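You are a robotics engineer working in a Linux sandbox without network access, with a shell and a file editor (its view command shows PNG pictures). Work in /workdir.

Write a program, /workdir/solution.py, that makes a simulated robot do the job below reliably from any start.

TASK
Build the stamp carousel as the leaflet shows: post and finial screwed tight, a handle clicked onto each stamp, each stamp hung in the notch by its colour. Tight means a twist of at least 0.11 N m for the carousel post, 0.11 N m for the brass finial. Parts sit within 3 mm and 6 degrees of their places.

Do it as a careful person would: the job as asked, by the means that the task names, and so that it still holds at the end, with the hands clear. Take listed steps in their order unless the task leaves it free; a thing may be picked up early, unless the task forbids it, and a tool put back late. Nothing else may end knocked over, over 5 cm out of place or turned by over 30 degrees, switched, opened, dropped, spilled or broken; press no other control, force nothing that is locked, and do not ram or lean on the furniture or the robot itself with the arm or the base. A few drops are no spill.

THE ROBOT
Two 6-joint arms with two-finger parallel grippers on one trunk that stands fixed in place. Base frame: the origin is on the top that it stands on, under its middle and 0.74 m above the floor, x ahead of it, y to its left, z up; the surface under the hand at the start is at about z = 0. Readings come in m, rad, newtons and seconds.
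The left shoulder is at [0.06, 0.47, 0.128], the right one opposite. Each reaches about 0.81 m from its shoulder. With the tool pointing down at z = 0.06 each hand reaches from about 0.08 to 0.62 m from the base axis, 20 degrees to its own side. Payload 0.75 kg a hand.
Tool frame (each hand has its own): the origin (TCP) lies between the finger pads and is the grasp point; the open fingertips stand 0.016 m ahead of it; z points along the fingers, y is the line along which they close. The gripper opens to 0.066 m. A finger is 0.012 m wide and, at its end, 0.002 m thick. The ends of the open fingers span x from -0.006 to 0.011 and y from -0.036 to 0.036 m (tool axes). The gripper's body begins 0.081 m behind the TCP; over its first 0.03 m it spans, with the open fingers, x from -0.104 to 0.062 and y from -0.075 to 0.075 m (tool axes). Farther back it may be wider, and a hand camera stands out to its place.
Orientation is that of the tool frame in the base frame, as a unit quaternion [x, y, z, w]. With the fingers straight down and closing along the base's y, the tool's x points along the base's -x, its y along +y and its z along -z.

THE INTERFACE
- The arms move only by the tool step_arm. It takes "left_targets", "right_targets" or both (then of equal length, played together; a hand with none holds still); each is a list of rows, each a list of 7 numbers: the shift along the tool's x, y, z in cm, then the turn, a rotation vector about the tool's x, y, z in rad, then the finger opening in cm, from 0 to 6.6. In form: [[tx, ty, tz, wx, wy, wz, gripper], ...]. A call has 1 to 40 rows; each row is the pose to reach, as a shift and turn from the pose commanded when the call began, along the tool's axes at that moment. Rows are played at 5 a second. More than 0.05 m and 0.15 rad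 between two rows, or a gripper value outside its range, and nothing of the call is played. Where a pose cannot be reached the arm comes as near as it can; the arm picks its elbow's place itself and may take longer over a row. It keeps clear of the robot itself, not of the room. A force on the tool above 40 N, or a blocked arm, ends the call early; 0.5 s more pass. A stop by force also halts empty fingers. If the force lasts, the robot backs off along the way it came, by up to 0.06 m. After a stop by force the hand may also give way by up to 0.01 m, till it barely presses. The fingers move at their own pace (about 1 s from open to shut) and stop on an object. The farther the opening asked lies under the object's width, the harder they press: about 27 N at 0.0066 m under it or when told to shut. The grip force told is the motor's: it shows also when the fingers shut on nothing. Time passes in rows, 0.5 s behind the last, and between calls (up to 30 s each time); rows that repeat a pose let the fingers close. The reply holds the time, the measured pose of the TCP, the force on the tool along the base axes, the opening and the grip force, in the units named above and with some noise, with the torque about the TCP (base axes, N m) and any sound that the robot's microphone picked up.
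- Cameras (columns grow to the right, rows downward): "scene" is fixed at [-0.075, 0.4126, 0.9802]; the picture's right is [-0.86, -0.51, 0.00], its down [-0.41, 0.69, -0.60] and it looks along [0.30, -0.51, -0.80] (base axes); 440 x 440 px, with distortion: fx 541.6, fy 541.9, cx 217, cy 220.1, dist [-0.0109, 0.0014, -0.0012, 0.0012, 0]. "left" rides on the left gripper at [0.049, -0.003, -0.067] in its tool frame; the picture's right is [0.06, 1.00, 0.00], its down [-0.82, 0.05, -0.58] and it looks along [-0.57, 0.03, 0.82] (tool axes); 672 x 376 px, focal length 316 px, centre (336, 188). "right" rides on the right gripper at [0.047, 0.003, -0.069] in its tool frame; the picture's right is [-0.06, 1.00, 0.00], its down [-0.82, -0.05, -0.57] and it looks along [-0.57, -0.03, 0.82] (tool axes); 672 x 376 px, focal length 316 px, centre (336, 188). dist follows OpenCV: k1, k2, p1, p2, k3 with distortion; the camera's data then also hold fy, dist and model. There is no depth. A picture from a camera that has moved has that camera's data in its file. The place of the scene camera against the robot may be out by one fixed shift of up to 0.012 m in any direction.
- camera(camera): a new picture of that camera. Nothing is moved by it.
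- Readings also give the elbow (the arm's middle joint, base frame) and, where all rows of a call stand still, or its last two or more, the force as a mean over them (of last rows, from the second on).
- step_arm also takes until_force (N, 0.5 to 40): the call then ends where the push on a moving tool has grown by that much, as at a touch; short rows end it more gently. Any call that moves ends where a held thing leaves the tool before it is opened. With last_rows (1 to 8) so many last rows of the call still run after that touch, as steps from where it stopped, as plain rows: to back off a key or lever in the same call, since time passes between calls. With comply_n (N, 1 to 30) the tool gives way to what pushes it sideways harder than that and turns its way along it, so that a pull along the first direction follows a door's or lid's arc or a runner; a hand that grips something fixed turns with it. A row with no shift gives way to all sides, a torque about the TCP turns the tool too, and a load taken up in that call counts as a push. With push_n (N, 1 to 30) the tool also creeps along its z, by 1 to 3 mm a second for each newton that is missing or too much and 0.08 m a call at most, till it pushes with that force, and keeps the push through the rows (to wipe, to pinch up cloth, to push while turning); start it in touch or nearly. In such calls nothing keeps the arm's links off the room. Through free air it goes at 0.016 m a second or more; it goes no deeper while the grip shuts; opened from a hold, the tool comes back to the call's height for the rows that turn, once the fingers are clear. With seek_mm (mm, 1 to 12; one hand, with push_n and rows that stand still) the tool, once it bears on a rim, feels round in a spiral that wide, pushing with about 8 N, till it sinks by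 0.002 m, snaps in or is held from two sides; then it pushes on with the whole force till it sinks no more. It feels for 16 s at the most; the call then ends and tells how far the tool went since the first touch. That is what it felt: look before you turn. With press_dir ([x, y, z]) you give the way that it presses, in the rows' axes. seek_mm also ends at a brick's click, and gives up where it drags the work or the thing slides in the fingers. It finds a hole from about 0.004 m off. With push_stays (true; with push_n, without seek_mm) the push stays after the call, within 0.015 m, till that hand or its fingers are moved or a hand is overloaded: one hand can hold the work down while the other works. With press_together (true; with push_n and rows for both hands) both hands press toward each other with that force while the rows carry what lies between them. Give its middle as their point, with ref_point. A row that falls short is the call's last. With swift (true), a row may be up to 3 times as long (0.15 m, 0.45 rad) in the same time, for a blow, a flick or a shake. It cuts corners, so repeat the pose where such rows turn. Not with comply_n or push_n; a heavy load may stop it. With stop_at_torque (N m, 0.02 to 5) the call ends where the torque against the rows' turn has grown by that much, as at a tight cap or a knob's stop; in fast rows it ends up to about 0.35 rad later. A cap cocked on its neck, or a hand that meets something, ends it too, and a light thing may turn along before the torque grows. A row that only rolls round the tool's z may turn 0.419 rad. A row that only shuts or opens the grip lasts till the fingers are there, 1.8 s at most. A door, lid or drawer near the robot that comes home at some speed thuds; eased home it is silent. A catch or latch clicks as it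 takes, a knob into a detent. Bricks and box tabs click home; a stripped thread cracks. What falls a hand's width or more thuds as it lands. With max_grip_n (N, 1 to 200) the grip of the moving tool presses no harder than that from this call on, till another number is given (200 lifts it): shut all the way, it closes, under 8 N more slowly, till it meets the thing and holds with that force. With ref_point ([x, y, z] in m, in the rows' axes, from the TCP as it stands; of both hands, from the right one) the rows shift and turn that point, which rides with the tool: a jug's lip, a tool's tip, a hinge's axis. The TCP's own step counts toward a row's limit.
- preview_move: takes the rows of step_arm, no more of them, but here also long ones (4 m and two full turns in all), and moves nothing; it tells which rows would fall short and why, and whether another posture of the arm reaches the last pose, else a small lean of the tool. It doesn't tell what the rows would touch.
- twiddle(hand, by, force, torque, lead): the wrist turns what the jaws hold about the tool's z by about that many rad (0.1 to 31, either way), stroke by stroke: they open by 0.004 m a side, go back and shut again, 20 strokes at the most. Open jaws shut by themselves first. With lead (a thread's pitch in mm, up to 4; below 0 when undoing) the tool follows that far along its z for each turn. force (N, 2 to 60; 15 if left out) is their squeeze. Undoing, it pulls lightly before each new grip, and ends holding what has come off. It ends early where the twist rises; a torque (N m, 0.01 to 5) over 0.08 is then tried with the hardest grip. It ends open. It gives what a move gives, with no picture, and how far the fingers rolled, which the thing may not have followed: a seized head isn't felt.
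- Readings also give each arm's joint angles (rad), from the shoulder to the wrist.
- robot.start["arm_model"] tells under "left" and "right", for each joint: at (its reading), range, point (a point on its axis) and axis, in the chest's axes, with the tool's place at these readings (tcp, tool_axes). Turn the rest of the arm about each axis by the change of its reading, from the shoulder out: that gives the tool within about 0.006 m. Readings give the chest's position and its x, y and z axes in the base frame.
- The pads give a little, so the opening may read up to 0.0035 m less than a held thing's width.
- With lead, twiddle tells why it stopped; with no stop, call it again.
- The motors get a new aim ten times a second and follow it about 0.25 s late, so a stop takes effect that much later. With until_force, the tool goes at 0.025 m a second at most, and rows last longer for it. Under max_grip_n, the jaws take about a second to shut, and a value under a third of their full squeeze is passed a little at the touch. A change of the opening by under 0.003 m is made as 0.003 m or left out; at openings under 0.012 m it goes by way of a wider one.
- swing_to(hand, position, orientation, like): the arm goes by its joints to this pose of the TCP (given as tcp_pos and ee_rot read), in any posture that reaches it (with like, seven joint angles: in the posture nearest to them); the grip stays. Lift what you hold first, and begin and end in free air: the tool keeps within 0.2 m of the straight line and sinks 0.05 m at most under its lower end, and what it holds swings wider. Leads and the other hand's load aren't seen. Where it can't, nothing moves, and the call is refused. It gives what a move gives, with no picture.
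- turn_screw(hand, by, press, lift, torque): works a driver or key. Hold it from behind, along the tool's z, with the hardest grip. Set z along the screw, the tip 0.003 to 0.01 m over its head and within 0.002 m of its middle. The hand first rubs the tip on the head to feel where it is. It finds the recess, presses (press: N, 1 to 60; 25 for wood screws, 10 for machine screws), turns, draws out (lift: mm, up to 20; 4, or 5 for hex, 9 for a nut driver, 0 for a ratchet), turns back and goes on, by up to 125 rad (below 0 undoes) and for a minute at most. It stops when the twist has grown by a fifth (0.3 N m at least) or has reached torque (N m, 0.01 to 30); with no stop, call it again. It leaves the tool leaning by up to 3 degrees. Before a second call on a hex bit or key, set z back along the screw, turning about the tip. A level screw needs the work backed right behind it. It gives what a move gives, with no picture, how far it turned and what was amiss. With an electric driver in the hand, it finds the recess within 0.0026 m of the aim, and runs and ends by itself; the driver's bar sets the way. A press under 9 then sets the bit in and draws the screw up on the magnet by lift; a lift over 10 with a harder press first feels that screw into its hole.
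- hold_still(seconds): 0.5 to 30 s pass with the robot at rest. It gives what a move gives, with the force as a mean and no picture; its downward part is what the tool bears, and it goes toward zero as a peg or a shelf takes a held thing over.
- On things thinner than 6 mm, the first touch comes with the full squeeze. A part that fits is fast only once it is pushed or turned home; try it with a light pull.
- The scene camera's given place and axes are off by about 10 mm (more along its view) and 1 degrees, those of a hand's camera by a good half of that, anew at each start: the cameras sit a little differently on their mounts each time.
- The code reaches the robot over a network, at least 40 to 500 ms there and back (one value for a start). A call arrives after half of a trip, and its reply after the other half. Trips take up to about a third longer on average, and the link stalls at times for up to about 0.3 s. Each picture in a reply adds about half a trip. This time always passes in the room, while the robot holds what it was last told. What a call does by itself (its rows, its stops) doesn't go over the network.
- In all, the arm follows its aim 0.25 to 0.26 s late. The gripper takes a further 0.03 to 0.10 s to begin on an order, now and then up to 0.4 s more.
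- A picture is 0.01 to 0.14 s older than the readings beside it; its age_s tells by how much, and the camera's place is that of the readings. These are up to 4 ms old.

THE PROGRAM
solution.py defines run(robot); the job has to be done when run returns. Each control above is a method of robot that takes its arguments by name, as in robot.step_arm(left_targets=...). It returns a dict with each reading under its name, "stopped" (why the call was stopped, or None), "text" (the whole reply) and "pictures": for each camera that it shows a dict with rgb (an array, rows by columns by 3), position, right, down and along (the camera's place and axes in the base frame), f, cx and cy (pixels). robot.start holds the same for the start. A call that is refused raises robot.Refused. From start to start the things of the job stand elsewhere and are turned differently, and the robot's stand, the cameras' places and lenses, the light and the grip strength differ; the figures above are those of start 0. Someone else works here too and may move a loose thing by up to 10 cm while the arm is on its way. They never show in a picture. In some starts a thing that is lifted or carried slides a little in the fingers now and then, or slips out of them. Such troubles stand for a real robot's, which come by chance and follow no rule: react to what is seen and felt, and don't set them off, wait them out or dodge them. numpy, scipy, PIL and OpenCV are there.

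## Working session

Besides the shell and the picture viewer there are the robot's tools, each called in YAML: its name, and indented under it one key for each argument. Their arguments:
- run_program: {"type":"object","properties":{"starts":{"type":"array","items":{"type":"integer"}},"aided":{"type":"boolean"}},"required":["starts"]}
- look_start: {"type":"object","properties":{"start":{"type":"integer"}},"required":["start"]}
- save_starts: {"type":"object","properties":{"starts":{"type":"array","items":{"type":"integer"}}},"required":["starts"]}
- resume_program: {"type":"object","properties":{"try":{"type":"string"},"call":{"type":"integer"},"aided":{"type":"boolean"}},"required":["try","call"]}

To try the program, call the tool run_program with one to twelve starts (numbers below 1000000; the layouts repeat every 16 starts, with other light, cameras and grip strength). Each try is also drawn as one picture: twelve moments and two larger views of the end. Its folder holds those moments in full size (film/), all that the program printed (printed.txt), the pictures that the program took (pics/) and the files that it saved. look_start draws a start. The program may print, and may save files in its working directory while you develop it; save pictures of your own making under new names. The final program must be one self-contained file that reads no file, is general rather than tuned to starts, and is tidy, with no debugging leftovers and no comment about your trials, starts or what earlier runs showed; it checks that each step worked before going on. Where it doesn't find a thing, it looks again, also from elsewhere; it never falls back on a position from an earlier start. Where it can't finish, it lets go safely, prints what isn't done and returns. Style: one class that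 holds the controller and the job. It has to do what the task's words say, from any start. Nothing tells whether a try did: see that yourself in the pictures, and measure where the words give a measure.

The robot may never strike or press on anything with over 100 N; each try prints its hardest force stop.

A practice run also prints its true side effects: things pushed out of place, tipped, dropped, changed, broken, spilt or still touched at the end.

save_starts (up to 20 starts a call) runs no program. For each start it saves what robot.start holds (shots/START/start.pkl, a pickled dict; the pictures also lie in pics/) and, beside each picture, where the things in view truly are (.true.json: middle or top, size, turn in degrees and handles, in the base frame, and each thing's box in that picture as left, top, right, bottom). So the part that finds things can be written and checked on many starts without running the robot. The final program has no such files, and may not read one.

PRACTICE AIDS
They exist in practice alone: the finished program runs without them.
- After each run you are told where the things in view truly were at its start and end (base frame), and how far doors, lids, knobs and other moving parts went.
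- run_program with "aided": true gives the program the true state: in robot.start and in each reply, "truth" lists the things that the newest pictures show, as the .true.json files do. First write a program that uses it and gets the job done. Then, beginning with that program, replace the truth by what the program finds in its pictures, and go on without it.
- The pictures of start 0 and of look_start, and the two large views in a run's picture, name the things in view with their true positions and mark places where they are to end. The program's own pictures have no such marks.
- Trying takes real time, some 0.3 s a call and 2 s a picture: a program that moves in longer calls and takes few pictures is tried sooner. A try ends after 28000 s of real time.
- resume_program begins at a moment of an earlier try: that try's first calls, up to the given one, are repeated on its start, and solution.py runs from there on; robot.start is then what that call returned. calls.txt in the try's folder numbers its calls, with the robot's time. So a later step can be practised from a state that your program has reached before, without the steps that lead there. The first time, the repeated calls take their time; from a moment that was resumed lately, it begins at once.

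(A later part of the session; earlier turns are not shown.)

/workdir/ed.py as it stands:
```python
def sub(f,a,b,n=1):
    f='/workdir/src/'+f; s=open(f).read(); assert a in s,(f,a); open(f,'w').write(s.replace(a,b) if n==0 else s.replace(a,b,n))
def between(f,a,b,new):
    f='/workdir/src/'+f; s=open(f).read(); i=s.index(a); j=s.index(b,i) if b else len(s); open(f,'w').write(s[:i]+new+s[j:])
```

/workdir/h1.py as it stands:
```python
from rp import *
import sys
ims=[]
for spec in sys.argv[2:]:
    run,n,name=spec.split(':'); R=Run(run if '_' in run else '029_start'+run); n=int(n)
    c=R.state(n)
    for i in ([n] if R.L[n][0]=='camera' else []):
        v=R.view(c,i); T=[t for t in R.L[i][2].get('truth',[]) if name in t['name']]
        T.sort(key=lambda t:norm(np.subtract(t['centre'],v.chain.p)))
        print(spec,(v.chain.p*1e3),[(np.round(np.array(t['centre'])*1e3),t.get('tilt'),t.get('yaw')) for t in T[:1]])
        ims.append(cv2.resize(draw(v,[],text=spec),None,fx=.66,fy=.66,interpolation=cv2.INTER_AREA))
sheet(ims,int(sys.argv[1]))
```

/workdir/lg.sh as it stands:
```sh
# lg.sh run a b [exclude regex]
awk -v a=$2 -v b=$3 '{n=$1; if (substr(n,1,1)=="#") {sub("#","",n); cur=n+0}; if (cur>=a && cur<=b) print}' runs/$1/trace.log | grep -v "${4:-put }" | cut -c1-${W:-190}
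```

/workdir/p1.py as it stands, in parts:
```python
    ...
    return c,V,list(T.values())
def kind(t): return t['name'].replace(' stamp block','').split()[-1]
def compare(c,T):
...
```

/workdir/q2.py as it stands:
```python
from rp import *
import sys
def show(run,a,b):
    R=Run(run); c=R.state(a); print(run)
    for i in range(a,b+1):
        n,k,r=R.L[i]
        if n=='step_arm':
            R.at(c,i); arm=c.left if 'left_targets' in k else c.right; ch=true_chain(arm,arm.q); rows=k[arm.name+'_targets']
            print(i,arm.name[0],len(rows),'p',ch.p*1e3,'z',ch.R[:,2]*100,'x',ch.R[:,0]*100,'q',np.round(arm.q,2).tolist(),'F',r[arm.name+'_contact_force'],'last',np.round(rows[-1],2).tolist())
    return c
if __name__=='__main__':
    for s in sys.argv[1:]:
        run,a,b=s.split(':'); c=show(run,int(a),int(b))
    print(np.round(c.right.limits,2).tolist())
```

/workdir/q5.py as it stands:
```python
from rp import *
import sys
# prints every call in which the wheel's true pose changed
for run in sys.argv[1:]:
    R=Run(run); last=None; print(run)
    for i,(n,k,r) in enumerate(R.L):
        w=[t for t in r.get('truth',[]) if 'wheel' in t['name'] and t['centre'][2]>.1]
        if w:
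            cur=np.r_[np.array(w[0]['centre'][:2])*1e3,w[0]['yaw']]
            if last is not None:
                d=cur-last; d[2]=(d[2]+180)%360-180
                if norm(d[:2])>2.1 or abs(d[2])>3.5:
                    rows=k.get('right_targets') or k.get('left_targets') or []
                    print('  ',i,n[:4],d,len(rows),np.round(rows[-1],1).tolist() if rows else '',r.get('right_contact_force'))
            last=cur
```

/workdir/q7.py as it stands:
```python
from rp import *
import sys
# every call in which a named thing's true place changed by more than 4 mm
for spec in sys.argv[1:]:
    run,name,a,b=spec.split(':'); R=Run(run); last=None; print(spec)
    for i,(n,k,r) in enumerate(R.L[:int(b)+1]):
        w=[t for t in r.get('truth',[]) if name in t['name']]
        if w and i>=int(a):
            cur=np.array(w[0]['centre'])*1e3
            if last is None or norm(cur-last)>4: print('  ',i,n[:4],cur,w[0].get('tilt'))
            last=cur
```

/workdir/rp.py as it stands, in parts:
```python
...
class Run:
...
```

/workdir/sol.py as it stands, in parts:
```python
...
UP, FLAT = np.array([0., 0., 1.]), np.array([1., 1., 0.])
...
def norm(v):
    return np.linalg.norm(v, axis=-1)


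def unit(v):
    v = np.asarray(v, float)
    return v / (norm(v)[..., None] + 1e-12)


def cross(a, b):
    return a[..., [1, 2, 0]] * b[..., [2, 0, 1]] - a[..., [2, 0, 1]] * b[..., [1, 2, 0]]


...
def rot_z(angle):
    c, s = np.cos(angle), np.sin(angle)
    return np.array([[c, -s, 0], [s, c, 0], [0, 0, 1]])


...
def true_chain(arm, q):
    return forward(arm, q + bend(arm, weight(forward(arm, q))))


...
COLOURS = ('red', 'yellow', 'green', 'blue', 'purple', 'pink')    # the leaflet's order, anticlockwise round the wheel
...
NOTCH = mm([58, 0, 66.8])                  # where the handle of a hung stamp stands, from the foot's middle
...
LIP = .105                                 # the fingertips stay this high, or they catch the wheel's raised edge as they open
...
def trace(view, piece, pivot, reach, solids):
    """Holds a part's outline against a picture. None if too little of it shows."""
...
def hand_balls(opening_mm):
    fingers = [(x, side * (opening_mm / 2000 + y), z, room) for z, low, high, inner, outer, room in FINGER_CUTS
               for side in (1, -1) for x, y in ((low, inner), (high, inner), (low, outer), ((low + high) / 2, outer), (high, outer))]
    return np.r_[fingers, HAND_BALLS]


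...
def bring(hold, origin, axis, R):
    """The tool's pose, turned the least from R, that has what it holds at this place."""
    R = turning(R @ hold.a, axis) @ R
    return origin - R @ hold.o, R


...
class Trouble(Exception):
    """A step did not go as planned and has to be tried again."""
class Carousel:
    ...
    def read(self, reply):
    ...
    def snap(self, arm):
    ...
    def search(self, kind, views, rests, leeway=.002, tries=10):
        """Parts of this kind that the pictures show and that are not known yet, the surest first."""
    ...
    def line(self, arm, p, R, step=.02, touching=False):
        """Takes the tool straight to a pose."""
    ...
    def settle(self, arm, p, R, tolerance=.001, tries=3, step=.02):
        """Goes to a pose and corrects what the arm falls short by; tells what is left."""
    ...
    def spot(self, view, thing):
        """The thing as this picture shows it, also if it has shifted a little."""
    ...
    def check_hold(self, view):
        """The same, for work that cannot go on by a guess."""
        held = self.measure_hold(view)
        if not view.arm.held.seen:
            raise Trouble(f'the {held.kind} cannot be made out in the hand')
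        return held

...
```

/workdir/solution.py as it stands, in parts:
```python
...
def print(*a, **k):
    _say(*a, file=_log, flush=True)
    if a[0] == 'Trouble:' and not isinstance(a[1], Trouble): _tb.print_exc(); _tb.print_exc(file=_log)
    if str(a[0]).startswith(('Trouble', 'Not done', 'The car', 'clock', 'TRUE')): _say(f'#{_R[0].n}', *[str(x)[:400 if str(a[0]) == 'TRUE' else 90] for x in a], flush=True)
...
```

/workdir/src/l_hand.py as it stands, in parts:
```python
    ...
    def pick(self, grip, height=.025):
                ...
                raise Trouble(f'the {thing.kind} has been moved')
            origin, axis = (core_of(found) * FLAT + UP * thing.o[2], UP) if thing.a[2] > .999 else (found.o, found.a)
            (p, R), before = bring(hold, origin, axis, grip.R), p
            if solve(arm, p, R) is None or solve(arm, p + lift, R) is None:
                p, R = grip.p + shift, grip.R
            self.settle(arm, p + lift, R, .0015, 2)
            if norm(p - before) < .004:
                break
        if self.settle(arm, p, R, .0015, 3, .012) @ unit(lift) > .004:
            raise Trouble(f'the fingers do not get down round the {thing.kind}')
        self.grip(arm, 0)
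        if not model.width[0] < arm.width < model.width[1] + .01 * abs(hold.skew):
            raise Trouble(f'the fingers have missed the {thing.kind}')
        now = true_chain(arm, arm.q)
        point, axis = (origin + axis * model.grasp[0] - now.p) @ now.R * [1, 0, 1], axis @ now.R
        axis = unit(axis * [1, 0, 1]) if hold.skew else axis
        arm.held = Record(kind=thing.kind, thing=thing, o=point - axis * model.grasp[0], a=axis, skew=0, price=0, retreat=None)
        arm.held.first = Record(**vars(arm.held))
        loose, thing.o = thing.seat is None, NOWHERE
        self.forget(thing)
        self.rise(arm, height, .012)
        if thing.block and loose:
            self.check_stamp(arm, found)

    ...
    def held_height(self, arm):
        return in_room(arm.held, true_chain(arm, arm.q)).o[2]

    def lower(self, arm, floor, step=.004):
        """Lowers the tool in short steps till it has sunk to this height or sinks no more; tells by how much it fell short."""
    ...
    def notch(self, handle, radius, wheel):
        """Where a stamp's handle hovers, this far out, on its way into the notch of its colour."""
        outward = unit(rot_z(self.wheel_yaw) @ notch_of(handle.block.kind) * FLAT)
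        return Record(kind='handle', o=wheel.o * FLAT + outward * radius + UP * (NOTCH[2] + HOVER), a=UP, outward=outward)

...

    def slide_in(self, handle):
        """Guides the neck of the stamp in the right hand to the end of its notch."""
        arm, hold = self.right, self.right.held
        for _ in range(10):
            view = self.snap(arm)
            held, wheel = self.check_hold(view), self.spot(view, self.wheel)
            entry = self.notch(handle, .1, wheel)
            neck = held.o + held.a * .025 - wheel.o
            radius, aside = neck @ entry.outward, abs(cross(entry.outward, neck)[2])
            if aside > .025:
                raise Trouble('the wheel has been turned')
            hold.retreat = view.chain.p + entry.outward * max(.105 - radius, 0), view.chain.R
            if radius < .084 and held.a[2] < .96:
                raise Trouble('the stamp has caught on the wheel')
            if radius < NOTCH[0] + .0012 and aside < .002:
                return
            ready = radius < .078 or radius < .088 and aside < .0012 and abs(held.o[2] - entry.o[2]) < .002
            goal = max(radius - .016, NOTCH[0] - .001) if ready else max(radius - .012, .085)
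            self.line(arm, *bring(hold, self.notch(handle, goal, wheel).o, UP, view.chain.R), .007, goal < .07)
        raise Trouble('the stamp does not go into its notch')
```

```bash
cd /workdir && export OMP_NUM_THREADS=1 OPENBLAS_NUM_THREADS=1; W=170 bash lg.sh 034_start51 374 385 "check_seat" | tail -12; cat > q8.py <<'E'
from rp import *
import sys
# true radius / tangential offset of the hung stamps at the end of each run (mean over the last frames)
allr=[]
for run in sys.argv[1:]:
    R=Run(run); acc={}
    for n,k,r in R.L[-12:]:
        T=r.get('truth',[]); w=[t for t in T if 'wheel' in t['name']]
        for i,col in enumerate(COLOURS):
            for t in T:
                if w and t['name']==col+' stamp block' and t['centre'][2]>.04:
                    acc[col]=(np.subtract(t['centre'],w[0]['centre']))@rot_z(np.radians(w[0]['yaw']-90+60*i))*1e3
    print(run,' '.join(f'{c[:3]} {d[0]:.1f}/{d[1]:.1f}' for c,d in acc.items())); allr+=list(acc.values())
a=np.array(allr); print(a.mean(0),a.std(0))
E
python3 q8.py $(cd runs; ls -d 034_* 033_* | grep -v 35); python3 q2.py 034_start53:252:256 | cut -c1-200;  python3 h1.py 2 034_start51:770:handle 034_start53:698:handle; python3 - <<'E'
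from rp import *
R=Run('034_start53')
for i in (696,697,698,699): print(i,[(np.round(np.array(t['centre'])*1e3)) for t in R.L[i][2].get('truth',[]) if 'handle' in t['name'] and t['centre'][2]<.06])
E
```

```text
      #378 t552 spot  wheel[ 351.6 -183.4   95.9] -> wheel[ 350.6 -183.7   96.2]s0.96/3.0
      #380 t554 measure_hold  -> handle[ 318.6 -231.7   74.3] in hand [ 2.1  0.1  8.7] w23.4 
      #380 t554 spot  wheel[ 351.6 -183.4   95.9] -> wheel[ 350.8 -183.8   95.9]s0.88/2.2
    #381 t556 lower R 121.3 -> -0.7
      #382 t557 press R 0 -> [ 318.5 -230.9  120. ] F[1.1, 0.0, -0.8]
    #384 t560 release R 37.0 -> handle[ 317.3 -232.9   68.7]
      #385 t560 spot  wheel[ 351.6 -183.4   96. ] -> wheel[ 351.3 -183.5   96.5]s0.85/4.4
    #385 t560 check_notches  -> yaw -123.8 red:1[-1.5 -0.8 -0. ]a[-3.3 -2.1 99.9]s1.00/0.9 TRUE red r59 t0 z-47 tilt0
#385 t560 add_stamp yellow[338.2  56.2  -0.1]
  #385 t560 make_stamp yellow[338.2  56.2  -0.1]
    #385 t560 relocate [yellow[338.2  56.2  -0.1]]
      #385 t560 pick R yellow[338.2  56.2  -0.1] lean15 skew0 price0.0 c0.4 open50
033_start32 red 57.4/0.9 yel 57.3/0.8 gre 57.4/-1.0 blu 58.0/0.1 pur 56.9/-0.1 pin 57.2/1.0
033_start33 red 58.1/-0.2 yel 59.8/-0.5 gre 57.3/-0.1 blu 57.4/0.5 pur 57.2/1.4 pin 57.3/-0.1
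033_start36 red 56.8/0.6 gre 58.0/-1.0 blu 57.3/-0.2 pur 56.9/-0.4 pin 57.0/1.0 yel 57.8/-0.9
033_start39 red 57.1/-0.1 yel 57.1/1.0 gre 57.2/-0.0 blu 57.7/0.7 pur 57.1/1.0 pin 57.2/-0.0
033_start41 red 60.5/1.3 gre 57.7/-0.9 blu 58.0/-0.7 pur 57.1/1.0 pin 57.2/-0.0 yel 58.0/-1.0
033_start44 red 56.9/0.1 yel 58.0/-0.1 gre 58.3/-0.1 blu 56.9/0.1 pur 57.2/0.5 pin 57.4/1.0
033_start46 red 57.4/0.1 yel 57.2/0.0 gre 57.3/0.2 blu 58.0/0.9 pur 58.2/-0.1 pin 57.7/-0.7
034_start48 red 57.8/0.7 yel 58.3/0.2 gre 58.7/-0.8 blu 57.0/0.1 pur 58.7/1.1 pin 57.6/0.0
034_start50 red 58.2/0.1 yel 59.0/0.3 gre 57.4/-0.5 blu 57.2/0.4 pur 56.9/0.9 pin 58.9/0.8
034_start51 red 60.4/-0.7 yel 58.0/0.3 gre 57.0/-1.0 blu 56.8/-0.4 pur 57.5/-0.5 pin 58.1/1.0
034_start53 red 57.8/-0.5 yel 58.4/-0.9 gre 58.0/0.1 blu 59.1/-0.0 pur 57.4/-1.0 pin 57.2/-0.5
034_start54 red 57.4/-0.1 yel 59.5/-0.2 gre 58.3/-0.9 blu 58.0/-0.9 pur 56.4/0.2 pin 57.1/1.0
034_start56 red 57.7/-1.0 yel 57.3/-1.2 gre 57.3/0.7 blu 57.3/1.2 pur 58.0/0.0 pin 57.3/-0.7
034_start58 red 58.5/0.9 yel 57.0/-1.2 gre 56.6/0.4 blu 57.6/1.2 pur 57.5/0.9 pin 58.0/0.4
034_start59 red 58.0/-0.4 yel 57.0/1.2 gre 58.0/1.0 blu 57.3/0.3 pur 57.7/0.0 pin 57.3/-0.2
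[ 57.7   0.1 -46. ] [0.7 0.7 0. ]
034_start53
252 l 2 p [556.1 164.5  56.7] z [ 40.8  23.7 -88.2] x [76.4 43.9 47.2] q [-0.7, 0.77, 1.03, 0.47, 1.19, 1.82] F [-5.3, 3.8, 0.3] last [-0.28, 0.16, -0.11, -0.0, -0.0, 0.0, 5.0]
253 l 5 p [555.5 164.   19.5] z [ 40.9  24.1 -88. ] x [76.4 43.7 47.5] q [-0.7, 0.81, 1.08, 0.49, 1.12, 1.76] F [1.0, 0.0, 2.2] last [-2.08, -0.43, 3.85, 0.01, -0.0, 0.0, 5.0]
254 l 2 p [554.7 164.2  15.7] z [ 40.8  24.  -88.1] x [76.4 43.8 47.3] q [-0.7, 0.82, 1.08, 0.49, 1.11, 1.76] F [0.3, -1.3, 1.1] last [0.06, -0.08, 0.12, -0.0, -0.01, -0.01, 5.0]
255 l 2 p [555.4 163.   21.4] z [ 41.   23.  -88.3] x [76.4 44.2 47. ] q [-0.7, 0.81, 1.08, 0.48, 1.11, 1.77] F [4.3, -3.6, -2.1] last [1.37, 0.58, -2.14, -0.04, 0.02, -0.02, 5.0]
256 l 1 p [556.6 162.5  22.5] z [ 41.4  22.4 -88.2] x [76.2 44.4 47.1] q [-0.7, 0.81, 1.08, 0.48, 1.1, 1.77] F [6.2, -4.4, -1.3] last [0.0, 0.0, 0.0, 0.0, 0.0, 0.0, 6.22]
[[-2.0, 1.32], [-1.78, 1.18], [0.07, 2.72], [-2.1, 2.1], [-1.79, 2.16], [-3.01, 3.01]]
034_start51:770:handle [506.1 -58.9  79.4] [(array([519., -26.,  16.]), 101, 24.0)]
034_start53:698:handle [473.9  79.6  73.9] [(array([541.,  94.,  12.]), 86, 155.0)]
696 [array([541.,  94.,  12.])]
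697 [array([541.,  94.,  12.])]
698 [array([541.,  94.,  12.])]
699 [array([541.,  94.,  12.])]
```

View /workdir/v/m.png

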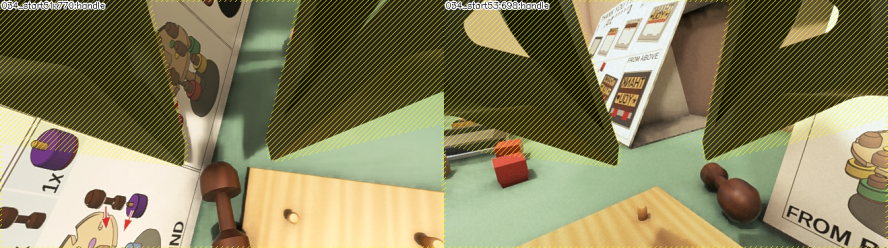

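```bash
cd /workdir && export OMP_NUM_THREADS=1 OPENBLAS_NUM_THREADS=1; cat > q9.py <<'E'
from rp import *
import sys,re
# per hang: measured radius at the end of the slide, true radius there, after lowering, after opening, after rising, and at the end
for run in sys.argv[1:]:
    R=Run(run); log=open(f'runs/{run}/trace.log').read().split('\n')
    def true(i,col):
        T=R.L[i][2].get('truth',[]); w=[t for t in T if 'wheel' in t['name']]; b=[t for t in T if t['name']==col+' stamp block']
        if not(w and b): return ' -- '
        H=min((t for t in T if 'handle' in t['name']),key=lambda t:norm(np.subtract(t['centre'],b[0]['centre'])))
        return '%.1f'%(norm(np.subtract(H['centre'],w[0]['centre'])[:2])*1e3)
    col=None
    for j,l in enumerate(log):
        m=re.search(r'add_stamp (\w+)',l)
        if m: col=m[1]
        if 'release R 37' in l or 'release R 40' in l and 'check_notches' in ''.join(log[j:j+4]):
            e=int(re.search(r'#(\d+)',l)[1]); k=max(i for i in range(j) if 'measure_hold' in log[i]); s=int(re.search(r'#(\d+)',log[k])[1])
            num=lambda t:np.array(re.findall(r'-?\d+\.\d*',t.split('->')[1])[:3],float)
            k2=[i for i in range(k,j) if 'spot' in log[i]][0]
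            r=norm((num(log[k])-num(log[k2]))[:2])
            print(run[9:],col[:3],'meas %.1f'%r,'true',' '.join(true(i,col) for i in range(s,e+1)),'end',true(len(R.L)-3,col))
E
python3 q9.py 034_start51 034_start50 034_start54 034_start48 033_start41 033_start33
```

```text
51 red meas 57.7 true 58.2 60.5 59.9 59.9 59.9 end 60.4
51 yel meas 57.8 true 58.6 58.6 57.7 58.6 57.7 57.7 end 58.0
51 gre meas 57.1 true 58.2 57.2 57.3 57.3 57.3 end 57.0
51 blu meas 57.1 true 56.9 56.3 56.3 56.4 56.4 end 56.8
51 pur meas 57.0 true 56.6 57.5 57.5 57.1 57.5 57.5 end 57.5
51 pin meas 57.2 true 57.0 57.1 58.0 58.1 58.1 58.1 end 58.1
50 red meas 56.9 true 57.2 57.2 57.2 57.2 57.2 57.2 end 58.2
50 yel meas 57.9 true 58.7 59.5 58.7 58.7 58.7 58.7 end 59.0
50 gre meas 57.2 true 57.8 57.8 57.0 57.8 57.8 end 57.4
50 blu meas 57.0 true 57.4 57.0 57.9 58.3 58.3 58.3 end 57.2
50 pur meas 57.0 true 57.4 57.6 57.9 56.7 56.7 end 56.9
50 pin meas 59.1 true 58.9 60.3 61.7 61.7 61.7 61.7 end 58.9
50 pin meas 57.4 true 57.5 58.1 58.1 58.1 58.9 58.9 end 58.9
54 red meas 57.1 true 58.0 57.2 57.8 57.2 57.2 end 58.2
54 yel meas 57.9 true 58.2 58.6 59.1 58.2 59.1 58.7 58.7 end 59.5
54 gre meas 58.0 true 57.4 57.4 57.4 57.4 58.1 58.1 end 58.3
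54 blu meas 57.2 true 56.9 57.4 57.4 57.4 57.4 57.4 end 58.0
54 pur meas 57.3 true 56.8 58.1 56.8 56.4 56.4 56.4 56.4 end 56.4
54 pin meas 58.1 true 58.2 57.2 57.1 57.1 57.1 57.1 end 57.1
48 red meas 56.9 true 56.7 56.7 56.9 57.5 56.7 57.4 57.4 end 57.8
48 yel meas 58.1 true 58.2 58.2 58.2 58.2 58.2 58.2 end 58.3
48 gre meas 58.3 true 59.0 60.2 59.2 59.2 59.2 59.2 end 58.7
48 blu meas 57.2 true 57.5 56.9 57.5 57.5 57.5 57.5 end 57.0
48 pur meas 57.6 true 57.9 58.7 58.7 58.7 58.7 58.7 end 58.7
48 pin meas 57.7 true 58.4 57.6 57.6 57.6 57.6 57.6 end 57.6
41 red meas 58.4 true 58.1 59.5 59.5 59.9 59.9 59.9 59.9 59.9 end 60.5
41 yel meas 57.1 true 57.1 57.1 57.1 57.1 58.1 58.1 58.1 end  -- 
41 gre meas 57.1 true 57.1 56.6 56.6 57.1 57.1 56.9 56.9 end 57.7
41 blu meas 58.2 true 58.7 57.8 58.7 57.3 57.3 58.2 58.2 end 58.0
41 pur meas 57.2 true 57.0 57.0 57.0 57.1 57.1 57.1 57.1 end 57.1
41 pin meas 57.2 true 57.7 57.7 57.7 57.2 57.2 57.2 57.2 end 57.2
33 red meas 57.1 true 57.4 57.5 57.5 56.7 56.7 57.5 56.7 56.7 end 58.1
33 yel meas 58.5 true 58.8 58.2 59.8 59.8 59.8 59.8 58.8 58.8 end 59.8
33 gre meas 57.3 true 57.1 57.1 57.1 57.1 57.1 57.1 57.1 57.1 end 57.3
33 blu meas 57.5 true 56.7 56.7 56.7 56.1 56.1 56.1 57.2 57.8 end 57.4
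33 pur meas 57.3 true 57.4 57.9 57.0 56.5 56.5 57.2 58.2 end 57.2
33 pin meas 57.1 true 57.1 57.5 57.3 57.3 57.3 57.3 57.3 end 57.3
```

```bash
cd /workdir && export OMP_NUM_THREADS=1 OPENBLAS_NUM_THREADS=1; grep -h "heard" runs/03[34]_*/trace.log | sed 's/.*heard: //; s/ \/.*//' | sort | uniq -c; cat > /tmp/e.py <<'E'
from ed import *
between('l_hand.py','    def slide_in(',None,'''    def slide_in(self, handle):
        """Guides the neck of the stamp in the right hand to the end of its notch, and there down to just above the wheel."""
        arm, hold = self.right, self.right.held
        for leeway in np.arange(14) * .0001:
            view = self.snap(arm)
            held, wheel = self.check_hold(view), self.spot(view, self.wheel)
            entry, R = self.notch(handle, .1, wheel), view.chain.R
            neck = held.o + held.a * .03 - wheel.o
            radius, aside = neck @ entry.outward, abs(cross(entry.outward, neck)[2])
            if aside > .025:
                raise Trouble('the wheel has been turned')
            hold.retreat = view.chain.p + entry.outward * max(.105 - radius, 0) + UP * (entry.o[2] - held.o[2]), R
            if radius < .084 and held.a[2] < .96:
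                raise Trouble('the stamp has caught on the wheel')
            spare = min(held.o[2] - NOTCH[2] - .001, view.chain.p[2] + (hand_balls(23)[:, :3] @ R[2]).min() - LIP)
            if radius < NOTCH[0] + .0002 + leeway and aside < .002 and abs(spare - .001) < .0012 + leeway:
                return
            ready = radius < .078 or radius < .088 and aside < .0012 and abs(held.o[2] - entry.o[2]) < .002
            goal = max(radius - .016, NOTCH[0] - .001) if ready else max(radius - .012, .085)
            height = held.o[2] - spare + .0005 if radius < .062 else entry.o[2]
            self.line(arm, *bring(hold, self.notch(handle, goal, wheel).o * FLAT + UP * height, UP, R), .007, goal < .07)
        raise Trouble('the stamp does not go into its notch')

''')
sub('m_job.py',"""        now = true_chain(arm, arm.q)
        self.lower(arm, max(now.p[2] + NOTCH[2] - .002 - self.held_height(arm), LIP - (hand_balls(23)[:, :3] @ now.R[2]).min()))
""","")
sub('l_hand.py',"if self.settle(arm, p, R, .0015, 3, .012) @ unit(lift) > .004:","if all(self.settle(arm, p, R, .0015, tries, .012) @ unit(lift) > .004 for tries in (3, 1)):")
E
PYTHONPATH=. python3 /tmp/e.py && python3 build.py && python3 lint.py; python3 mk.py "c.patience = 10; c.run()"
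```

```text
     95 snap
      1 thud
unused globals set()
missing attrs set() unused set()
long lines [] 1996
```

run_program:
  starts: [49,52,55,57,60,61,62,63]
  aided: true

```text
start 49: the program ran to its end; ended at 2117 s after 1123 calls; force stops 0; side effects: none; picture: runs/035_start49/film.png
truly, at the start (base frame, m): carousel foot middle [0.341, -0.211, 0.019], turned -11.0 degrees; carousel wheel middle [0.392, -0.445, 0.012], turned -170.0 degrees; red stamp block middle [0.185, -0.231, 0.015], turned -75.0 degrees; yellow stamp block middle [0.228, 0.069, 0.015], turned 19.0 degrees; green stamp block middle [0.315, 0.077, 0.015], turned 34.0 degrees; blue stamp block middle [0.602, 0.069, 0.015], turned 142.0 degrees; purple stamp block middle [0.203, -0.052, 0.015], turned 68.0 degrees; pink stamp block middle [0.265, -0.103, 0.015], turned 86.0 degrees; carousel post middle [0.254, -0.358, 0.053], turned 59.0 degrees; brass finial middle [0.201, -0.319, 0.014], turned -26.0 degrees; stamp handle middle [0.351, 0.085, 0.012], turned -28.0 degrees; stamp handle middle [0.366, -0.025, 0.012], turned -18.0 degrees; stamp handle middle [0.421, -0.105, 0.011], turned -82.0 degrees; stamp handle middle [0.48, 0.06, 0.038], turned 90.0 degrees; stamp handle middle [0.48, 0.005, 0.038], turned 90.0 degrees; stamp handle middle [0.516, -0.076, 0.011], turned -28.0 degrees
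truly, at the end (base frame, m): carousel foot middle [0.352, -0.203, 0.019], turned -26.0 degrees; carousel wheel middle [0.352, -0.203, 0.108], turned -145.0 degrees; red stamp block middle [0.371, -0.077, 0.018], turned 64.0 degrees; yellow stamp block middle [0.294, -0.207, 0.062], turned 8.0 degrees; green stamp block middle [0.326, -0.257, 0.062], turned -107.0 degrees; brass finial middle [0.352, -0.203, 0.134], turned 122.0 degrees; stamp handle middle [0.326, -0.257, 0.094], turned -116.0 degrees; stamp handle middle [0.409, -0.197, 0.094], turned 172.0 degrees; stamp handle middle [0.376, -0.15, 0.094], turned 13.0 degrees; stamp handle middle [0.294, -0.207, 0.094], turned -159.0 degrees; stamp handle middle [0.345, -0.058, 0.015], turned -128.0 degrees; stamp handle middle [0.384, -0.25, 0.094], turned -150.0 degrees; iron chase middle [0.332, 0.405, 0.009], turned -90.0 degrees; letter t block middle [0.265, 0.27, 0.012], turned -86.0 degrees; letter y block middle [0.34, 0.27, 0.012], turned -93.0 degrees; red wedge middle [0.415, 0.27, 0.011], turned -96.0 degrees
#549 Trouble: the handle has slipped out of the hand
#816 Trouble: the handle is not where it was
#853 Trouble: the red is not where it was
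#891 Trouble: the red is not where it was
#929 Trouble: the red is not where it was
#965 Trouble: the red is not where it was
#1003 Trouble: the red is not where it was
#1045 Trouble: the red is not where it was
#1081 Trouble: the red is not where it was
#1119 Trouble: the red is not where it was
#1122 Not done: the red stamp
#1123 TRUE yel r58 t-1 z-46 tilt0; gre r60 t-1 z-46 tilt0
#1123 clock 2116.3 cpu 157 calls 1123

start 52: the program ran to its end; ended at 1357 s after 958 calls; force stops 0; side effects: none; picture: runs/035_start52/film.png
truly, at the start (base frame, m): carousel foot middle [0.24, -0.161, 0.019], turned -129.0 degrees; carousel wheel middle [0.375, -0.399, 0.012], turned 97.0 degrees; red stamp block middle [0.178, 0.119, 0.015], turned -166.0 degrees; yellow stamp block middle [0.558, 0.163, 0.015], turned 166.0 degrees; green stamp block middle [0.279, 0.038, 0.015], turned -120.0 degrees; blue stamp block middle [0.436, -0.231, 0.015], turned 88.0 degrees; purple stamp block middle [0.195, -0.029, 0.015], turned 157.0 degrees; pink stamp block middle [0.27, 0.173, 0.015], turned -80.0 degrees; carousel post middle [0.245, -0.302, 0.053], turned 85.0 degrees; brass finial middle [0.184, -0.363, 0.014], turned 149.0 degrees; stamp handle middle [0.342, 0.13, 0.011], turned 109.0 degrees; stamp handle middle [0.391, 0.061, 0.038], turned 82.0 degrees; stamp handle middle [0.315, -0.028, 0.011], turned 60.0 degrees; stamp handle middle [0.447, 0.104, 0.021], turned 127.0 degrees; stamp handle middle [0.46, 0.045, 0.022], turned 19.0 degrees; stamp handle middle [0.474, -0.108, 0.011], turned -42.0 degrees
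truly, at the end (base frame, m): carousel foot middle [0.239, -0.16, 0.019], turned -130.0 degrees; carousel wheel middle [0.239, -0.16, 0.108], turned 140.0 degrees; red stamp block middle [0.279, -0.113, 0.062], turned -139.0 degrees; yellow stamp block middle [0.22, -0.106, 0.062], turned -173.0 degrees; green stamp block middle [0.182, -0.149, 0.062], turned -41.0 degrees; purple stamp block middle [0.258, -0.214, 0.062], turned -174.0 degrees; pink stamp block middle [0.296, -0.17, 0.062], turned -157.0 degrees; brass finial middle [0.239, -0.16, 0.134], turned 11.0 degrees; stamp handle middle [0.258, -0.214, 0.094], turned 138.0 degrees; stamp handle middle [0.279, -0.113, 0.094], turned -42.0 degrees; stamp handle middle [0.203, -0.204, 0.094], turned -146.0 degrees; stamp handle middle [0.182, -0.149, 0.094], turned 52.0 degrees; stamp handle middle [0.22, -0.106, 0.094], turned 20.0 degrees; stamp handle middle [0.296, -0.17, 0.094], turned -31.0 degrees; iron chase middle [0.332, 0.455, 0.009], turned -90.0 degrees; letter t block middle [0.265, 0.32, 0.012], turned -86.0 degrees
#132 Trouble: the finial is not where it was
#180 Trouble: the fingers have missed the finial
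#443 Trouble: the handle is not where it was
#552 Trouble: the stamp has caught on the wheel
#957 The carousel is built.
#958 TRUE red r62 t-0 z-46 tilt0; yel r57 t-1 z-46 tilt0; gre r58 t-1 z-46 tilt0; pur r57 t-1 z-46 tilt0
#958 clock 1357.1 cpu 119 calls 958

start 55: the program ran to its end; ended at 1122 s after 805 calls; force stops 0; side effects: none; picture: runs/035_start55/film.png
truly, at the start (base frame, m): carousel foot middle [0.335, -0.145, 0.019], turned -90.0 degrees; carousel wheel middle [0.36, -0.337, 0.012], turned -91.0 degrees; red stamp block middle [0.325, 0.2, 0.015], turned -172.0 degrees; yellow stamp block middle [0.218, 0.009, 0.015], turned 20.0 degrees; green stamp block middle [0.35, -0.03, 0.015], turned 73.0 degrees; blue stamp block middle [0.433, -0.072, 0.015], turned 81.0 degrees; purple stamp block middle [0.181, 0.078, 0.015], turned -51.0 degrees; pink stamp block middle [0.465, -0.222, 0.015], turned 14.0 degrees; carousel post middle [0.189, -0.209, 0.053], turned 73.0 degrees; brass finial middle [0.075, -0.181, 0.014], turned 83.0 degrees; stamp handle middle [0.36, 0.114, 0.011], turned -7.0 degrees; stamp handle middle [0.42, 0.055, 0.038], turned 90.0 degrees; stamp handle middle [0.455, -0.044, 0.011], turned -78.0 degrees; stamp handle middle [0.48, 0.183, 0.011], turned -119.0 degrees; stamp handle middle [0.48, 0.055, 0.038], turned 90.0 degrees; stamp handle middle [0.508, -0.065, 0.011], turned -54.0 degrees
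truly, at the end (base frame, m): carousel foot middle [0.332, -0.144, 0.019], turned -89.0 degrees; carousel wheel middle [0.332, -0.145, 0.108], turned -57.0 degrees; red stamp block middle [0.283, -0.177, 0.062], turned 158.0 degrees; yellow stamp block middle [0.335, -0.202, 0.062], turned 122.0 degrees; green stamp block middle [0.383, -0.17, 0.062], turned 162.0 degrees; pink stamp block middle [0.279, -0.119, 0.062], turned -174.0 degrees; carousel post middle [0.332, -0.144, 0.079], turned 56.0 degrees; stamp handle middle [0.383, -0.17, 0.094], turned 106.0 degrees; stamp handle middle [0.283, -0.177, 0.094], turned 39.0 degrees; stamp handle middle [0.279, -0.119, 0.094], turned -35.0 degrees; stamp handle middle [0.38, -0.113, 0.094], turned -169.0 degrees; stamp handle middle [0.335, -0.202, 0.094], turned -112.0 degrees; stamp handle middle [0.328, -0.087, 0.094], turned -121.0 degrees; letter y block middle [0.34, 0.32, 0.012], turned -93.0 degrees; letter t block middle [0.265, 0.32, 0.012], turned -86.0 degrees; red wedge middle [0.415, 0.32, 0.011], turned -96.0 degrees
#804 The carousel is built.
#805 TRUE red r59 t0 z-46 tilt0; yel r57 t0 z-46 tilt0; gre r57 t1 z-46 tilt0; pin r59 t1 z-46 tilt0
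#805 clock 1121.8 cpu 96 calls 805

start 57: the program ran to its end; ended at 1420 s after 926 calls; force stops 0; side effects: none; picture: runs/035_start57/film.png
truly, at the start (base frame, m): carousel foot middle [0.3, -0.111, 0.019], turned -95.0 degrees; carousel wheel middle [0.31, -0.332, 0.012], turned 94.0 degrees; red stamp block middle [0.182, 0.163, 0.015], turned 36.0 degrees; yellow stamp block middle [0.445, 0.225, 0.015], turned -133.0 degrees; green stamp block middle [0.061, -0.155, 0.015], turned -68.0 degrees; blue stamp block middle [0.439, 0.109, 0.015], turned -150.0 degrees; purple stamp block middle [0.404, -0.193, 0.015], turned 72.0 degrees; pink stamp block middle [0.148, 0.004, 0.015], turned 29.0 degrees; carousel post middle [0.127, -0.197, 0.053], turned 87.0 degrees; brass finial middle [0.174, -0.4, 0.014], turned 137.0 degrees; stamp handle middle [0.309, 0.125, 0.019], turned 99.0 degrees; stamp handle middle [0.299, 0.052, 0.038], turned 96.0 degrees; stamp handle middle [0.32, 0.006, 0.022], turned 18.0 degrees; stamp handle middle [0.511, 0.129, 0.012], turned 5.0 degrees; stamp handle middle [0.359, 0.058, 0.038], turned 96.0 degrees; stamp handle middle [0.414, -0.012, 0.012], turned 147.0 degrees
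truly, at the end (base frame, m): carousel foot middle [0.299, -0.111, 0.019], turned -96.0 degrees; carousel wheel middle [0.299, -0.111, 0.108], turned 116.0 degrees; green stamp block middle [0.251, -0.078, 0.062], turned -87.0 degrees; blue stamp block middle [0.247, -0.136, 0.062], turned 76.0 degrees; purple stamp block middle [0.293, -0.168, 0.062], turned -22.0 degrees; pink stamp block middle [0.346, -0.142, 0.062], turned -119.0 degrees; brass finial middle [0.299, -0.111, 0.134], turned -134.0 degrees; stamp handle middle [0.247, -0.136, 0.094], turned 43.0 degrees; stamp handle middle [0.302, -0.052, 0.094], turned 96.0 degrees; stamp handle middle [0.35, -0.085, 0.094], turned -166.0 degrees; stamp handle middle [0.346, -0.142, 0.094], turned -45.0 degrees; stamp handle middle [0.251, -0.078, 0.094], turned 38.0 degrees; stamp handle middle [0.293, -0.168, 0.094], turned 101.0 degrees; iron chase middle [0.282, 0.455, 0.009], turned -90.0 degrees; letter y block middle [0.29, 0.32, 0.012], turned -93.0 degrees; red wedge middle [0.365, 0.32, 0.011], turned -96.0 degrees
#178 Trouble: the finial is not where it was
#925 The carousel is built.
#926 TRUE gre r58 t-1 z-46 tilt0; blu r58 t-0 z-46 tilt0; pur r57 t-2 z-46 tilt0; pin r56 t1 z-46 tilt0
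#926 clock 1419.7 cpu 112 calls 926

start 60: the program ran to its end; ended at 1060 s after 767 calls; force stops 0; side effects: none; picture: runs/035_start60/film.png
truly, at the start (base frame, m): carousel foot middle [0.336, -0.134, 0.019], turned 131.0 degrees; carousel wheel middle [0.418, -0.407, 0.012], turned 16.0 degrees; red stamp block middle [0.452, -0.262, 0.015], turned -157.0 degrees; yellow stamp block middle [0.16, -0.12, 0.015], turned 65.0 degrees; green stamp block middle [0.155, -0.317, 0.015], turned -35.0 degrees; blue stamp block middle [0.243, 0.159, 0.015], turned 29.0 degrees; purple stamp block middle [0.253, 0.091, 0.015], turned 19.0 degrees; pink stamp block middle [0.414, 0.193, 0.015], turned 10.0 degrees; carousel post middle [0.219, -0.233, 0.053], turned 104.0 degrees; brass finial middle [0.242, -0.423, 0.014], turned 31.0 degrees; stamp handle middle [0.361, 0.07, 0.012], turned -120.0 degrees; stamp handle middle [0.318, 0.047, 0.011], turned 159.0 degrees; stamp handle middle [0.451, 0.009, 0.021], turned 142.0 degrees; stamp handle middle [0.48, 0.11, 0.038], turned 90.0 degrees; stamp handle middle [0.48, 0.055, 0.038], turned 90.0 degrees; stamp handle middle [0.492, -0.11, 0.012], turned 110.0 degrees
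truly, at the end (base frame, m): carousel foot middle [0.337, -0.136, 0.019], turned 132.0 degrees; carousel wheel middle [0.337, -0.136, 0.108], turned 55.0 degrees; red stamp block middle [0.385, -0.17, 0.062], turned -167.0 degrees; green stamp block middle [0.343, -0.079, 0.062], turned -41.0 degrees; blue stamp block middle [0.289, -0.104, 0.062], turned 37.0 degrees; purple stamp block middle [0.285, -0.161, 0.062], turned 8.0 degrees; pink stamp block middle [0.331, -0.193, 0.062], turned -29.0 degrees; carousel post middle [0.337, -0.136, 0.079], turned 95.0 degrees; brass finial middle [0.337, -0.136, 0.134], turned -138.0 degrees; stamp handle middle [0.343, -0.079, 0.094], turned -60.0 degrees; stamp handle middle [0.289, -0.104, 0.094], turned -45.0 degrees; stamp handle middle [0.285, -0.161, 0.094], turned -1.0 degrees; stamp handle middle [0.389, -0.112, 0.094], turned -171.0 degrees; stamp handle middle [0.385, -0.17, 0.094], turned 122.0 degrees; stamp handle middle [0.331, -0.193, 0.094], turned -147.0 degrees; iron chase middle [0.332, 0.455, 0.009], turned -90.0 degrees
#766 The carousel is built.
#767 TRUE red r59 t-0 z-46 tilt0; gre r57 t-1 z-46 tilt0; blu r58 t1 z-46 tilt0; pur r58 t1 z-46 tilt0; pin r57 t-1 z-46 tilt0
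#767 clock 1059.7 cpu 90 calls 767

start 61: the program ran to its end; ended at 1014 s after 831 calls; force stops 0; side effects: none; picture: runs/035_start61/film.png
truly, at the start (base frame, m): carousel foot middle [0.427, -0.189, 0.019], turned 170.0 degrees; carousel wheel middle [0.391, -0.401, 0.012], turned -44.0 degrees; red stamp block middle [0.228, -0.061, 0.015], turned -27.0 degrees; yellow stamp block middle [0.304, -0.077, 0.015], turned -120.0 degrees; green stamp block middle [0.204, 0.151, 0.015], turned 159.0 degrees; blue stamp block middle [0.272, 0.132, 0.015], turned 17.0 degrees; purple stamp block middle [0.591, 0.145, 0.015], turned -150.0 degrees; pink stamp block middle [0.256, 0.045, 0.015], turned 60.0 degrees; carousel post middle [0.193, -0.176, 0.053], turned 127.0 degrees; brass finial middle [0.206, -0.3, 0.014], turned 102.0 degrees; stamp handle middle [0.409, 0.18, 0.011], turned 15.0 degrees; stamp handle middle [0.361, 0.109, 0.022], turned 80.0 degrees; stamp handle middle [0.372, -0.039, 0.011], turned -24.0 degrees; stamp handle middle [0.428, 0.124, 0.038], turned 90.0 degrees; stamp handle middle [0.446, 0.074, 0.021], turned 162.0 degrees; stamp handle middle [0.405, -0.019, 0.016], turned -154.0 degrees
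truly, at the end (base frame, m): carousel foot middle [0.426, -0.189, 0.019], turned 175.0 degrees; carousel wheel middle [0.426, -0.189, 0.108], turned -15.0 degrees; red stamp block middle [0.411, -0.244, 0.062], turned 133.0 degrees; yellow stamp block middle [0.468, -0.229, 0.062], turned -54.0 degrees; purple stamp block middle [0.385, -0.148, 0.062], turned 35.0 degrees; pink stamp block middle [0.371, -0.204, 0.062], turned 154.0 degrees; brass finial middle [0.426, -0.189, 0.134], turned -120.0 degrees; stamp handle middle [0.483, -0.172, 0.094], turned 170.0 degrees; stamp handle middle [0.441, -0.133, 0.094], turned -76.0 degrees; stamp handle middle [0.371, -0.204, 0.094], turned 167.0 degrees; stamp handle middle [0.411, -0.244, 0.094], turned 114.0 degrees; stamp handle middle [0.468, -0.229, 0.094], turned 108.0 degrees; stamp handle middle [0.385, -0.148, 0.094], turned 121.0 degrees; letter t block middle [0.265, 0.32, 0.012], turned -86.0 degrees; letter y block middle [0.34, 0.32, 0.012], turned -93.0 degrees; red wedge middle [0.415, 0.32, 0.011], turned -96.0 degrees
#830 The carousel is built.
#831 TRUE red r57 t-0 z-46 tilt0; yel r58 t1 z-46 tilt0; pur r58 t-0 z-46 tilt0; pin r57 t0 z-46 tilt0
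#831 clock 1013.8 cpu 82 calls 831

start 62: the program ran to its end; ended at 1007 s after 779 calls; force stops 0; side effects: none; picture: runs/035_start62/film.png
truly, at the start (base frame, m): carousel foot middle [0.378, -0.143, 0.019], turned -86.0 degrees; carousel wheel middle [0.348, -0.432, 0.012], turned 80.0 degrees; yellow stamp block middle [0.148, 0.028, 0.015], turned -47.0 degrees; green stamp block middle [0.358, 0.185, 0.015], turned 165.0 degrees; blue stamp block middle [0.119, -0.069, 0.015], turned 8.0 degrees; purple stamp block middle [0.232, 0.028, 0.015], turned -153.0 degrees; pink stamp block middle [0.27, -0.283, 0.015], turned -10.0 degrees; carousel post middle [0.359, -0.311, 0.053], turned 53.0 degrees; brass finial middle [0.083, -0.349, 0.014], turned -89.0 degrees; stamp handle middle [0.362, 0.115, 0.011], turned 149.0 degrees; stamp handle middle [0.425, 0.065, 0.022], turned -90.0 degrees; stamp handle middle [0.351, 0.025, 0.011], turned -14.0 degrees; stamp handle middle [0.538, 0.109, 0.011], turned -122.0 degrees; stamp handle middle [0.48, 0.055, 0.038], turned 90.0 degrees; stamp handle middle [0.495, -0.066, 0.011], turned 40.0 degrees; peg board middle [0.45, 0.055, 0.009], turned -90.0 degrees
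truly, at the end (base frame, m): carousel foot middle [0.378, -0.144, 0.019], turned -88.0 degrees; carousel wheel middle [0.378, -0.144, 0.108], turned 116.0 degrees; yellow stamp block middle [0.382, -0.087, 0.062], turned 48.0 degrees; green stamp block middle [0.331, -0.112, 0.062], turned 22.0 degrees; blue stamp block middle [0.326, -0.17, 0.062], turned 9.0 degrees; purple stamp block middle [0.374, -0.202, 0.062], turned -149.0 degrees; pink stamp block middle [0.427, -0.176, 0.062], turned 96.0 degrees; carousel post middle [0.378, -0.144, 0.079], turned 56.0 degrees; brass finial middle [0.378, -0.144, 0.134], turned -38.0 degrees; stamp handle middle [0.331, -0.112, 0.094], turned 56.0 degrees; stamp handle middle [0.326, -0.17, 0.094], turned 46.0 degrees; stamp handle middle [0.427, -0.176, 0.094], turned -6.0 degrees; stamp handle middle [0.374, -0.202, 0.094], turned 40.0 degrees; stamp handle middle [0.382, -0.087, 0.094], turned -71.0 degrees; stamp handle middle [0.43, -0.119, 0.094], turned 121.0 degrees; iron chase middle [0.332, 0.455, 0.009], turned -90.0 degrees
#778 The carousel is built.
#779 TRUE yel r57 t-0 z-46 tilt0; gre r57 t-0 z-46 tilt0; blu r58 t1 z-46 tilt0; pur r58 t0 z-46 tilt0; pin r59 t1 z-46 tilt0
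#779 clock 1007.0 cpu 88 calls 779

start 63: the program ran to its end; ended at 1186 s after 824 calls; force stops 0; side effects: none; picture: runs/035_start63/film.png
truly, at the start (base frame, m): carousel foot middle [0.105, -0.16, 0.019], turned 177.0 degrees; carousel wheel middle [0.37, -0.342, 0.012], turned -3.0 degrees; red stamp block middle [0.359, -0.184, 0.015], turned -17.0 degrees; yellow stamp block middle [0.55, 0.065, 0.015], turned -146.0 degrees; green stamp block middle [0.238, -0.197, 0.015], turned -65.0 degrees; blue stamp block middle [0.288, 0.141, 0.015], turned 38.0 degrees; purple stamp block middle [0.109, 0.01, 0.015], turned 149.0 degrees; pink stamp block middle [0.262, -0.096, 0.015], turned 4.0 degrees; carousel post middle [0.219, -0.316, 0.053], turned 66.0 degrees; brass finial middle [0.13, -0.367, 0.014], turned -161.0 degrees; stamp handle middle [0.331, 0.108, 0.011], turned -96.0 degrees; stamp handle middle [0.286, 0.005, 0.012], turned -21.0 degrees; stamp handle middle [0.354, -0.103, 0.011], turned 48.0 degrees; stamp handle middle [0.404, 0.114, 0.012], turned 137.0 degrees; stamp handle middle [0.437, 0.048, 0.022], turned 111.0 degrees; stamp handle middle [0.419, -0.109, 0.011], turned -121.0 degrees
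truly, at the end (base frame, m): carousel foot middle [0.203, -0.156, 0.019], turned 164.0 degrees; carousel wheel middle [0.203, -0.156, 0.108], turned 37.0 degrees; red stamp block middle [0.237, -0.202, 0.062], turned 52.0 degrees; yellow stamp block middle [0.26, -0.15, 0.062], turned 3.0 degrees; green stamp block middle [0.225, -0.104, 0.062], turned 90.0 degrees; blue stamp block middle [0.169, -0.11, 0.062], turned 91.0 degrees; purple stamp block middle [0.146, -0.164, 0.062], turned 20.0 degrees; pink stamp block middle [0.18, -0.209, 0.062], turned 144.0 degrees; carousel post middle [0.203, -0.156, 0.079], turned 102.0 degrees; brass finial middle [0.203, -0.156, 0.134], turned -33.0 degrees; stamp handle middle [0.225, -0.104, 0.094], turned -97.0 degrees; stamp handle middle [0.18, -0.209, 0.094], turned -131.0 degrees; stamp handle middle [0.26, -0.15, 0.094], turned -38.0 degrees; stamp handle middle [0.237, -0.202, 0.094], turned 128.0 degrees; stamp handle middle [0.146, -0.164, 0.094], turned 9.0 degrees; stamp handle middle [0.169, -0.11, 0.094], turned 153.0 degrees
#823 The carousel is built.
#824 TRUE red r57 t-1 z-46 tilt0; yel r57 t-1 z-46 tilt0; gre r56 t0 z-46 tilt0; blu r57 t-1 z-46 tilt0; pur r58 t1 z-46 tilt0; pin r58 t-0 z-46 tilt0
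#824 clock 1185.9 cpu 106 calls 824
```

```bash
cd /workdir && export OMP_NUM_THREADS=1 OPENBLAS_NUM_THREADS=1; python3 q5.py $(cd runs; ls -d 035_*) | cut -c1-150; python3 q8.py $(cd runs; ls -d 035_*); python3 q7.py 035_start49:"red stamp":300:1100; W=200 bash lg.sh 035_start49 528 600 "press\|check_seat\|settle" | grep -v "forget handle" | tail -32
```

```text
035_start49
   593 step [ 11.   7. -12.] 40 [-24.5, -19.7, 7.9, -1.9, -0.0, -2.2, 0.0] [0.4, -0.5, 0.5]
035_start52
   113 step [ 1. -2.  0.] 2 [-0.1, -0.2, 1.0, 0.0, 0.0, -0.0, 0.0] [0.6, 0.9, 1.0]
   554 step [-1. 19. -1.] 6 [2.5, -4.3, 1.5, -0.0, -0.0, -0.0, 0.0] [-0.8, -10.8, 0.7]
   555 step [  1. -19.   2.] 40 [-3.5, 22.6, -16.6, -0.1, 0.6, -1.8, 0.0] [4.2, 0.9, 2.2]
035_start55
   118 step [ 4. -1.  0.] 2 [-0.3, -0.3, 0.8, 0.0, -0.0, -0.0, 0.0] [-0.6, -1.0, 1.7]
035_start57
   156 step [ 3. -1. -1.] 2 [-0.2, -0.2, 0.7, 0.0, 0.0, -0.0, 0.0] [-0.8, -2.0, -0.8]
   318 step [0. 0. 5.] 14 [0.0, 0.0, 0.1, 0.0, 0.0, 5.5, 0.0] [-1.8, -0.9, 1.9]
035_start60
   111 step [-1. -2.  0.] 2 [0.1, -0.2, -0.3, -0.0, -0.0, -0.0, 0.0] [3.3, 5.5, 0.3]
035_start61
   117 step [ 0. -3.  0.] 2 [-0.1, -0.0, 2.3, 0.0, 0.0, -0.0, 0.0] [0.0, 0.0, 1.2]
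035_start62
035_start63
   163 step [ 3. -1.  0.] 2 [-0.3, -0.3, 0.8, 0.0, 0.0, -0.0, 0.0] [-0.9, 0.3, 1.2]
035_start49 yel 58.1/-1.1 gre 59.9/-0.7 blu 56.9/-0.7 pur 57.3/1.0 pin 58.2/0.6
035_start52 red 61.7/-0.4 yel 57.2/-0.6 gre 58.0/-0.9 blu 56.8/0.7 pur 57.2/-0.6 pin 57.9/0.0
035_start55 red 58.5/0.2 yel 57.1/0.0 gre 56.8/0.9 blu 57.7/0.7 pur 58.1/1.0 pin 59.0/0.9
035_start57 red 57.2/1.0 yel 59.1/1.1 gre 58.2/-0.5 blu 57.7/-0.3 pur 57.3/-2.0 pin 56.3/0.6
035_start60 yel 57.3/-0.2 gre 57.3/-1.0 blu 57.7/1.3 pur 57.7/0.7 pin 57.3/-1.0 red 58.8/-0.3
035_start61 red 57.0/-0.3 yel 58.0/1.4 gre 59.5/1.7 blu 58.0/0.0 pur 58.0/-0.0 pin 57.0/0.3
035_start62 yel 57.1/-0.0 gre 56.9/-0.2 blu 58.1/0.6 pur 58.1/0.1 pin 58.5/0.9
035_start63 red 57.2/-0.5 yel 57.3/-1.0 gre 56.5/0.1 blu 57.2/-0.5 pur 57.6/1.0 pin 57.8/-0.5
[ 57.8   0.1 -46. ] [1.  0.8 0. ]
035_start49:red stamp:300:1100
   300 step [ 301. -171.   60.] 1
   591 step [ 301. -169.   65.] 1
   593 step [372. -77.  18.] 97
    #528 t922 release R 40.0 -> handle[ 187.5 -123.    19.4]
    #528 t922 put handle[ 187.5 -123.    19.7] [ 187.5 -123.    19.7] -> 
  #528 t922 click handle[ 187.5 -123.    19.7]
    #530 t924 spot  handle[ 186.6 -122.7   19.7] -> handle[ 186.7 -123.    19.8]s0.97/1.0
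    #534 t930 lower R 90.7 -> 1.6
      #538 TEXT heard: snap
  #540 t940 hang handle[ 186.6 -122.7   19.7]
    #540 t940 pick R handle[ 186.6 -122.7   19.7] lean0 skew0.0 price0.0 c0.0 open40
      #542 t941 spot  handle[ 186.6 -122.6   19.7] -> handle[ 186.9 -122.4   19.1]s0.97/1.6
      #548 t950 measure_hold  -> handle[ 188.2 -122.    44.1] in hand [ 3.1 -0.1 10.6] w23.2 
      #549 TEXT stopped in row 5 (right hand): the held thing left the tool; the commanded pose is now the measured one
Trouble: the handle has slipped out of the hand
#549 t953 free_hands 
#551 t956 review 
  #585 t1019 put blue[ 231.4 -139.5   18.3]a[ 94.9 -30.2  -9.3] [ 231.4 -139.5   18.3] [ 948.9 -301.8  -92.8] -> 
  #585 t1019 put handle[ 249.7 -145.    15.1]a[ 94.6 -31.7  -5.9] [ 249.7 -145.    17.7] [ 946.5 -317.3  -59.3] -> 
#585 t1019 add_stamp blue[ 231.  -138.8   16.3]a[ 94.6 -31.7  -5.9]
  #585 t1019 hang handle[ 249.7 -145.    15.1]a[ 94.6 -31.7  -5.9]
    #585 t1019 relocate [handle[ 249.7 -145.    15.1]a[ 94.6 -31.7  -5.9]]
      #585 t1019 pick R handle[ 249.7 -145.    15.1]a[ 94.6 -31.7  -5.9] lean-135 skew-0.35 price1.4 c6.5 open44
        #587 t1034 spot  handle[ 251.4 -145.8   17. ]a[ 94.8 -30.3  -9.6] -> handle[ 250.3 -144.9   18.2]a[ 94.6 -30.6 -10.2]s0.97/0.8
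        #592 t1041 measure_hold  -> handle[ 253.2 -135.6   43. ]a[ 84.7 -52.2 -10.5] in hand [ 3.6  0.   8.5] w24.4 UNSEEN
      #592 t1041 place_held R False
        #595 t1059 measure_hold  -> handle[ 427.2 -451.4   36.2]a[-87.8  46.6 -11.2] in hand [ 4.5  0.1  8.6] w24.4 
        #598 t1065 lower R 20.0 -> 4.3
```

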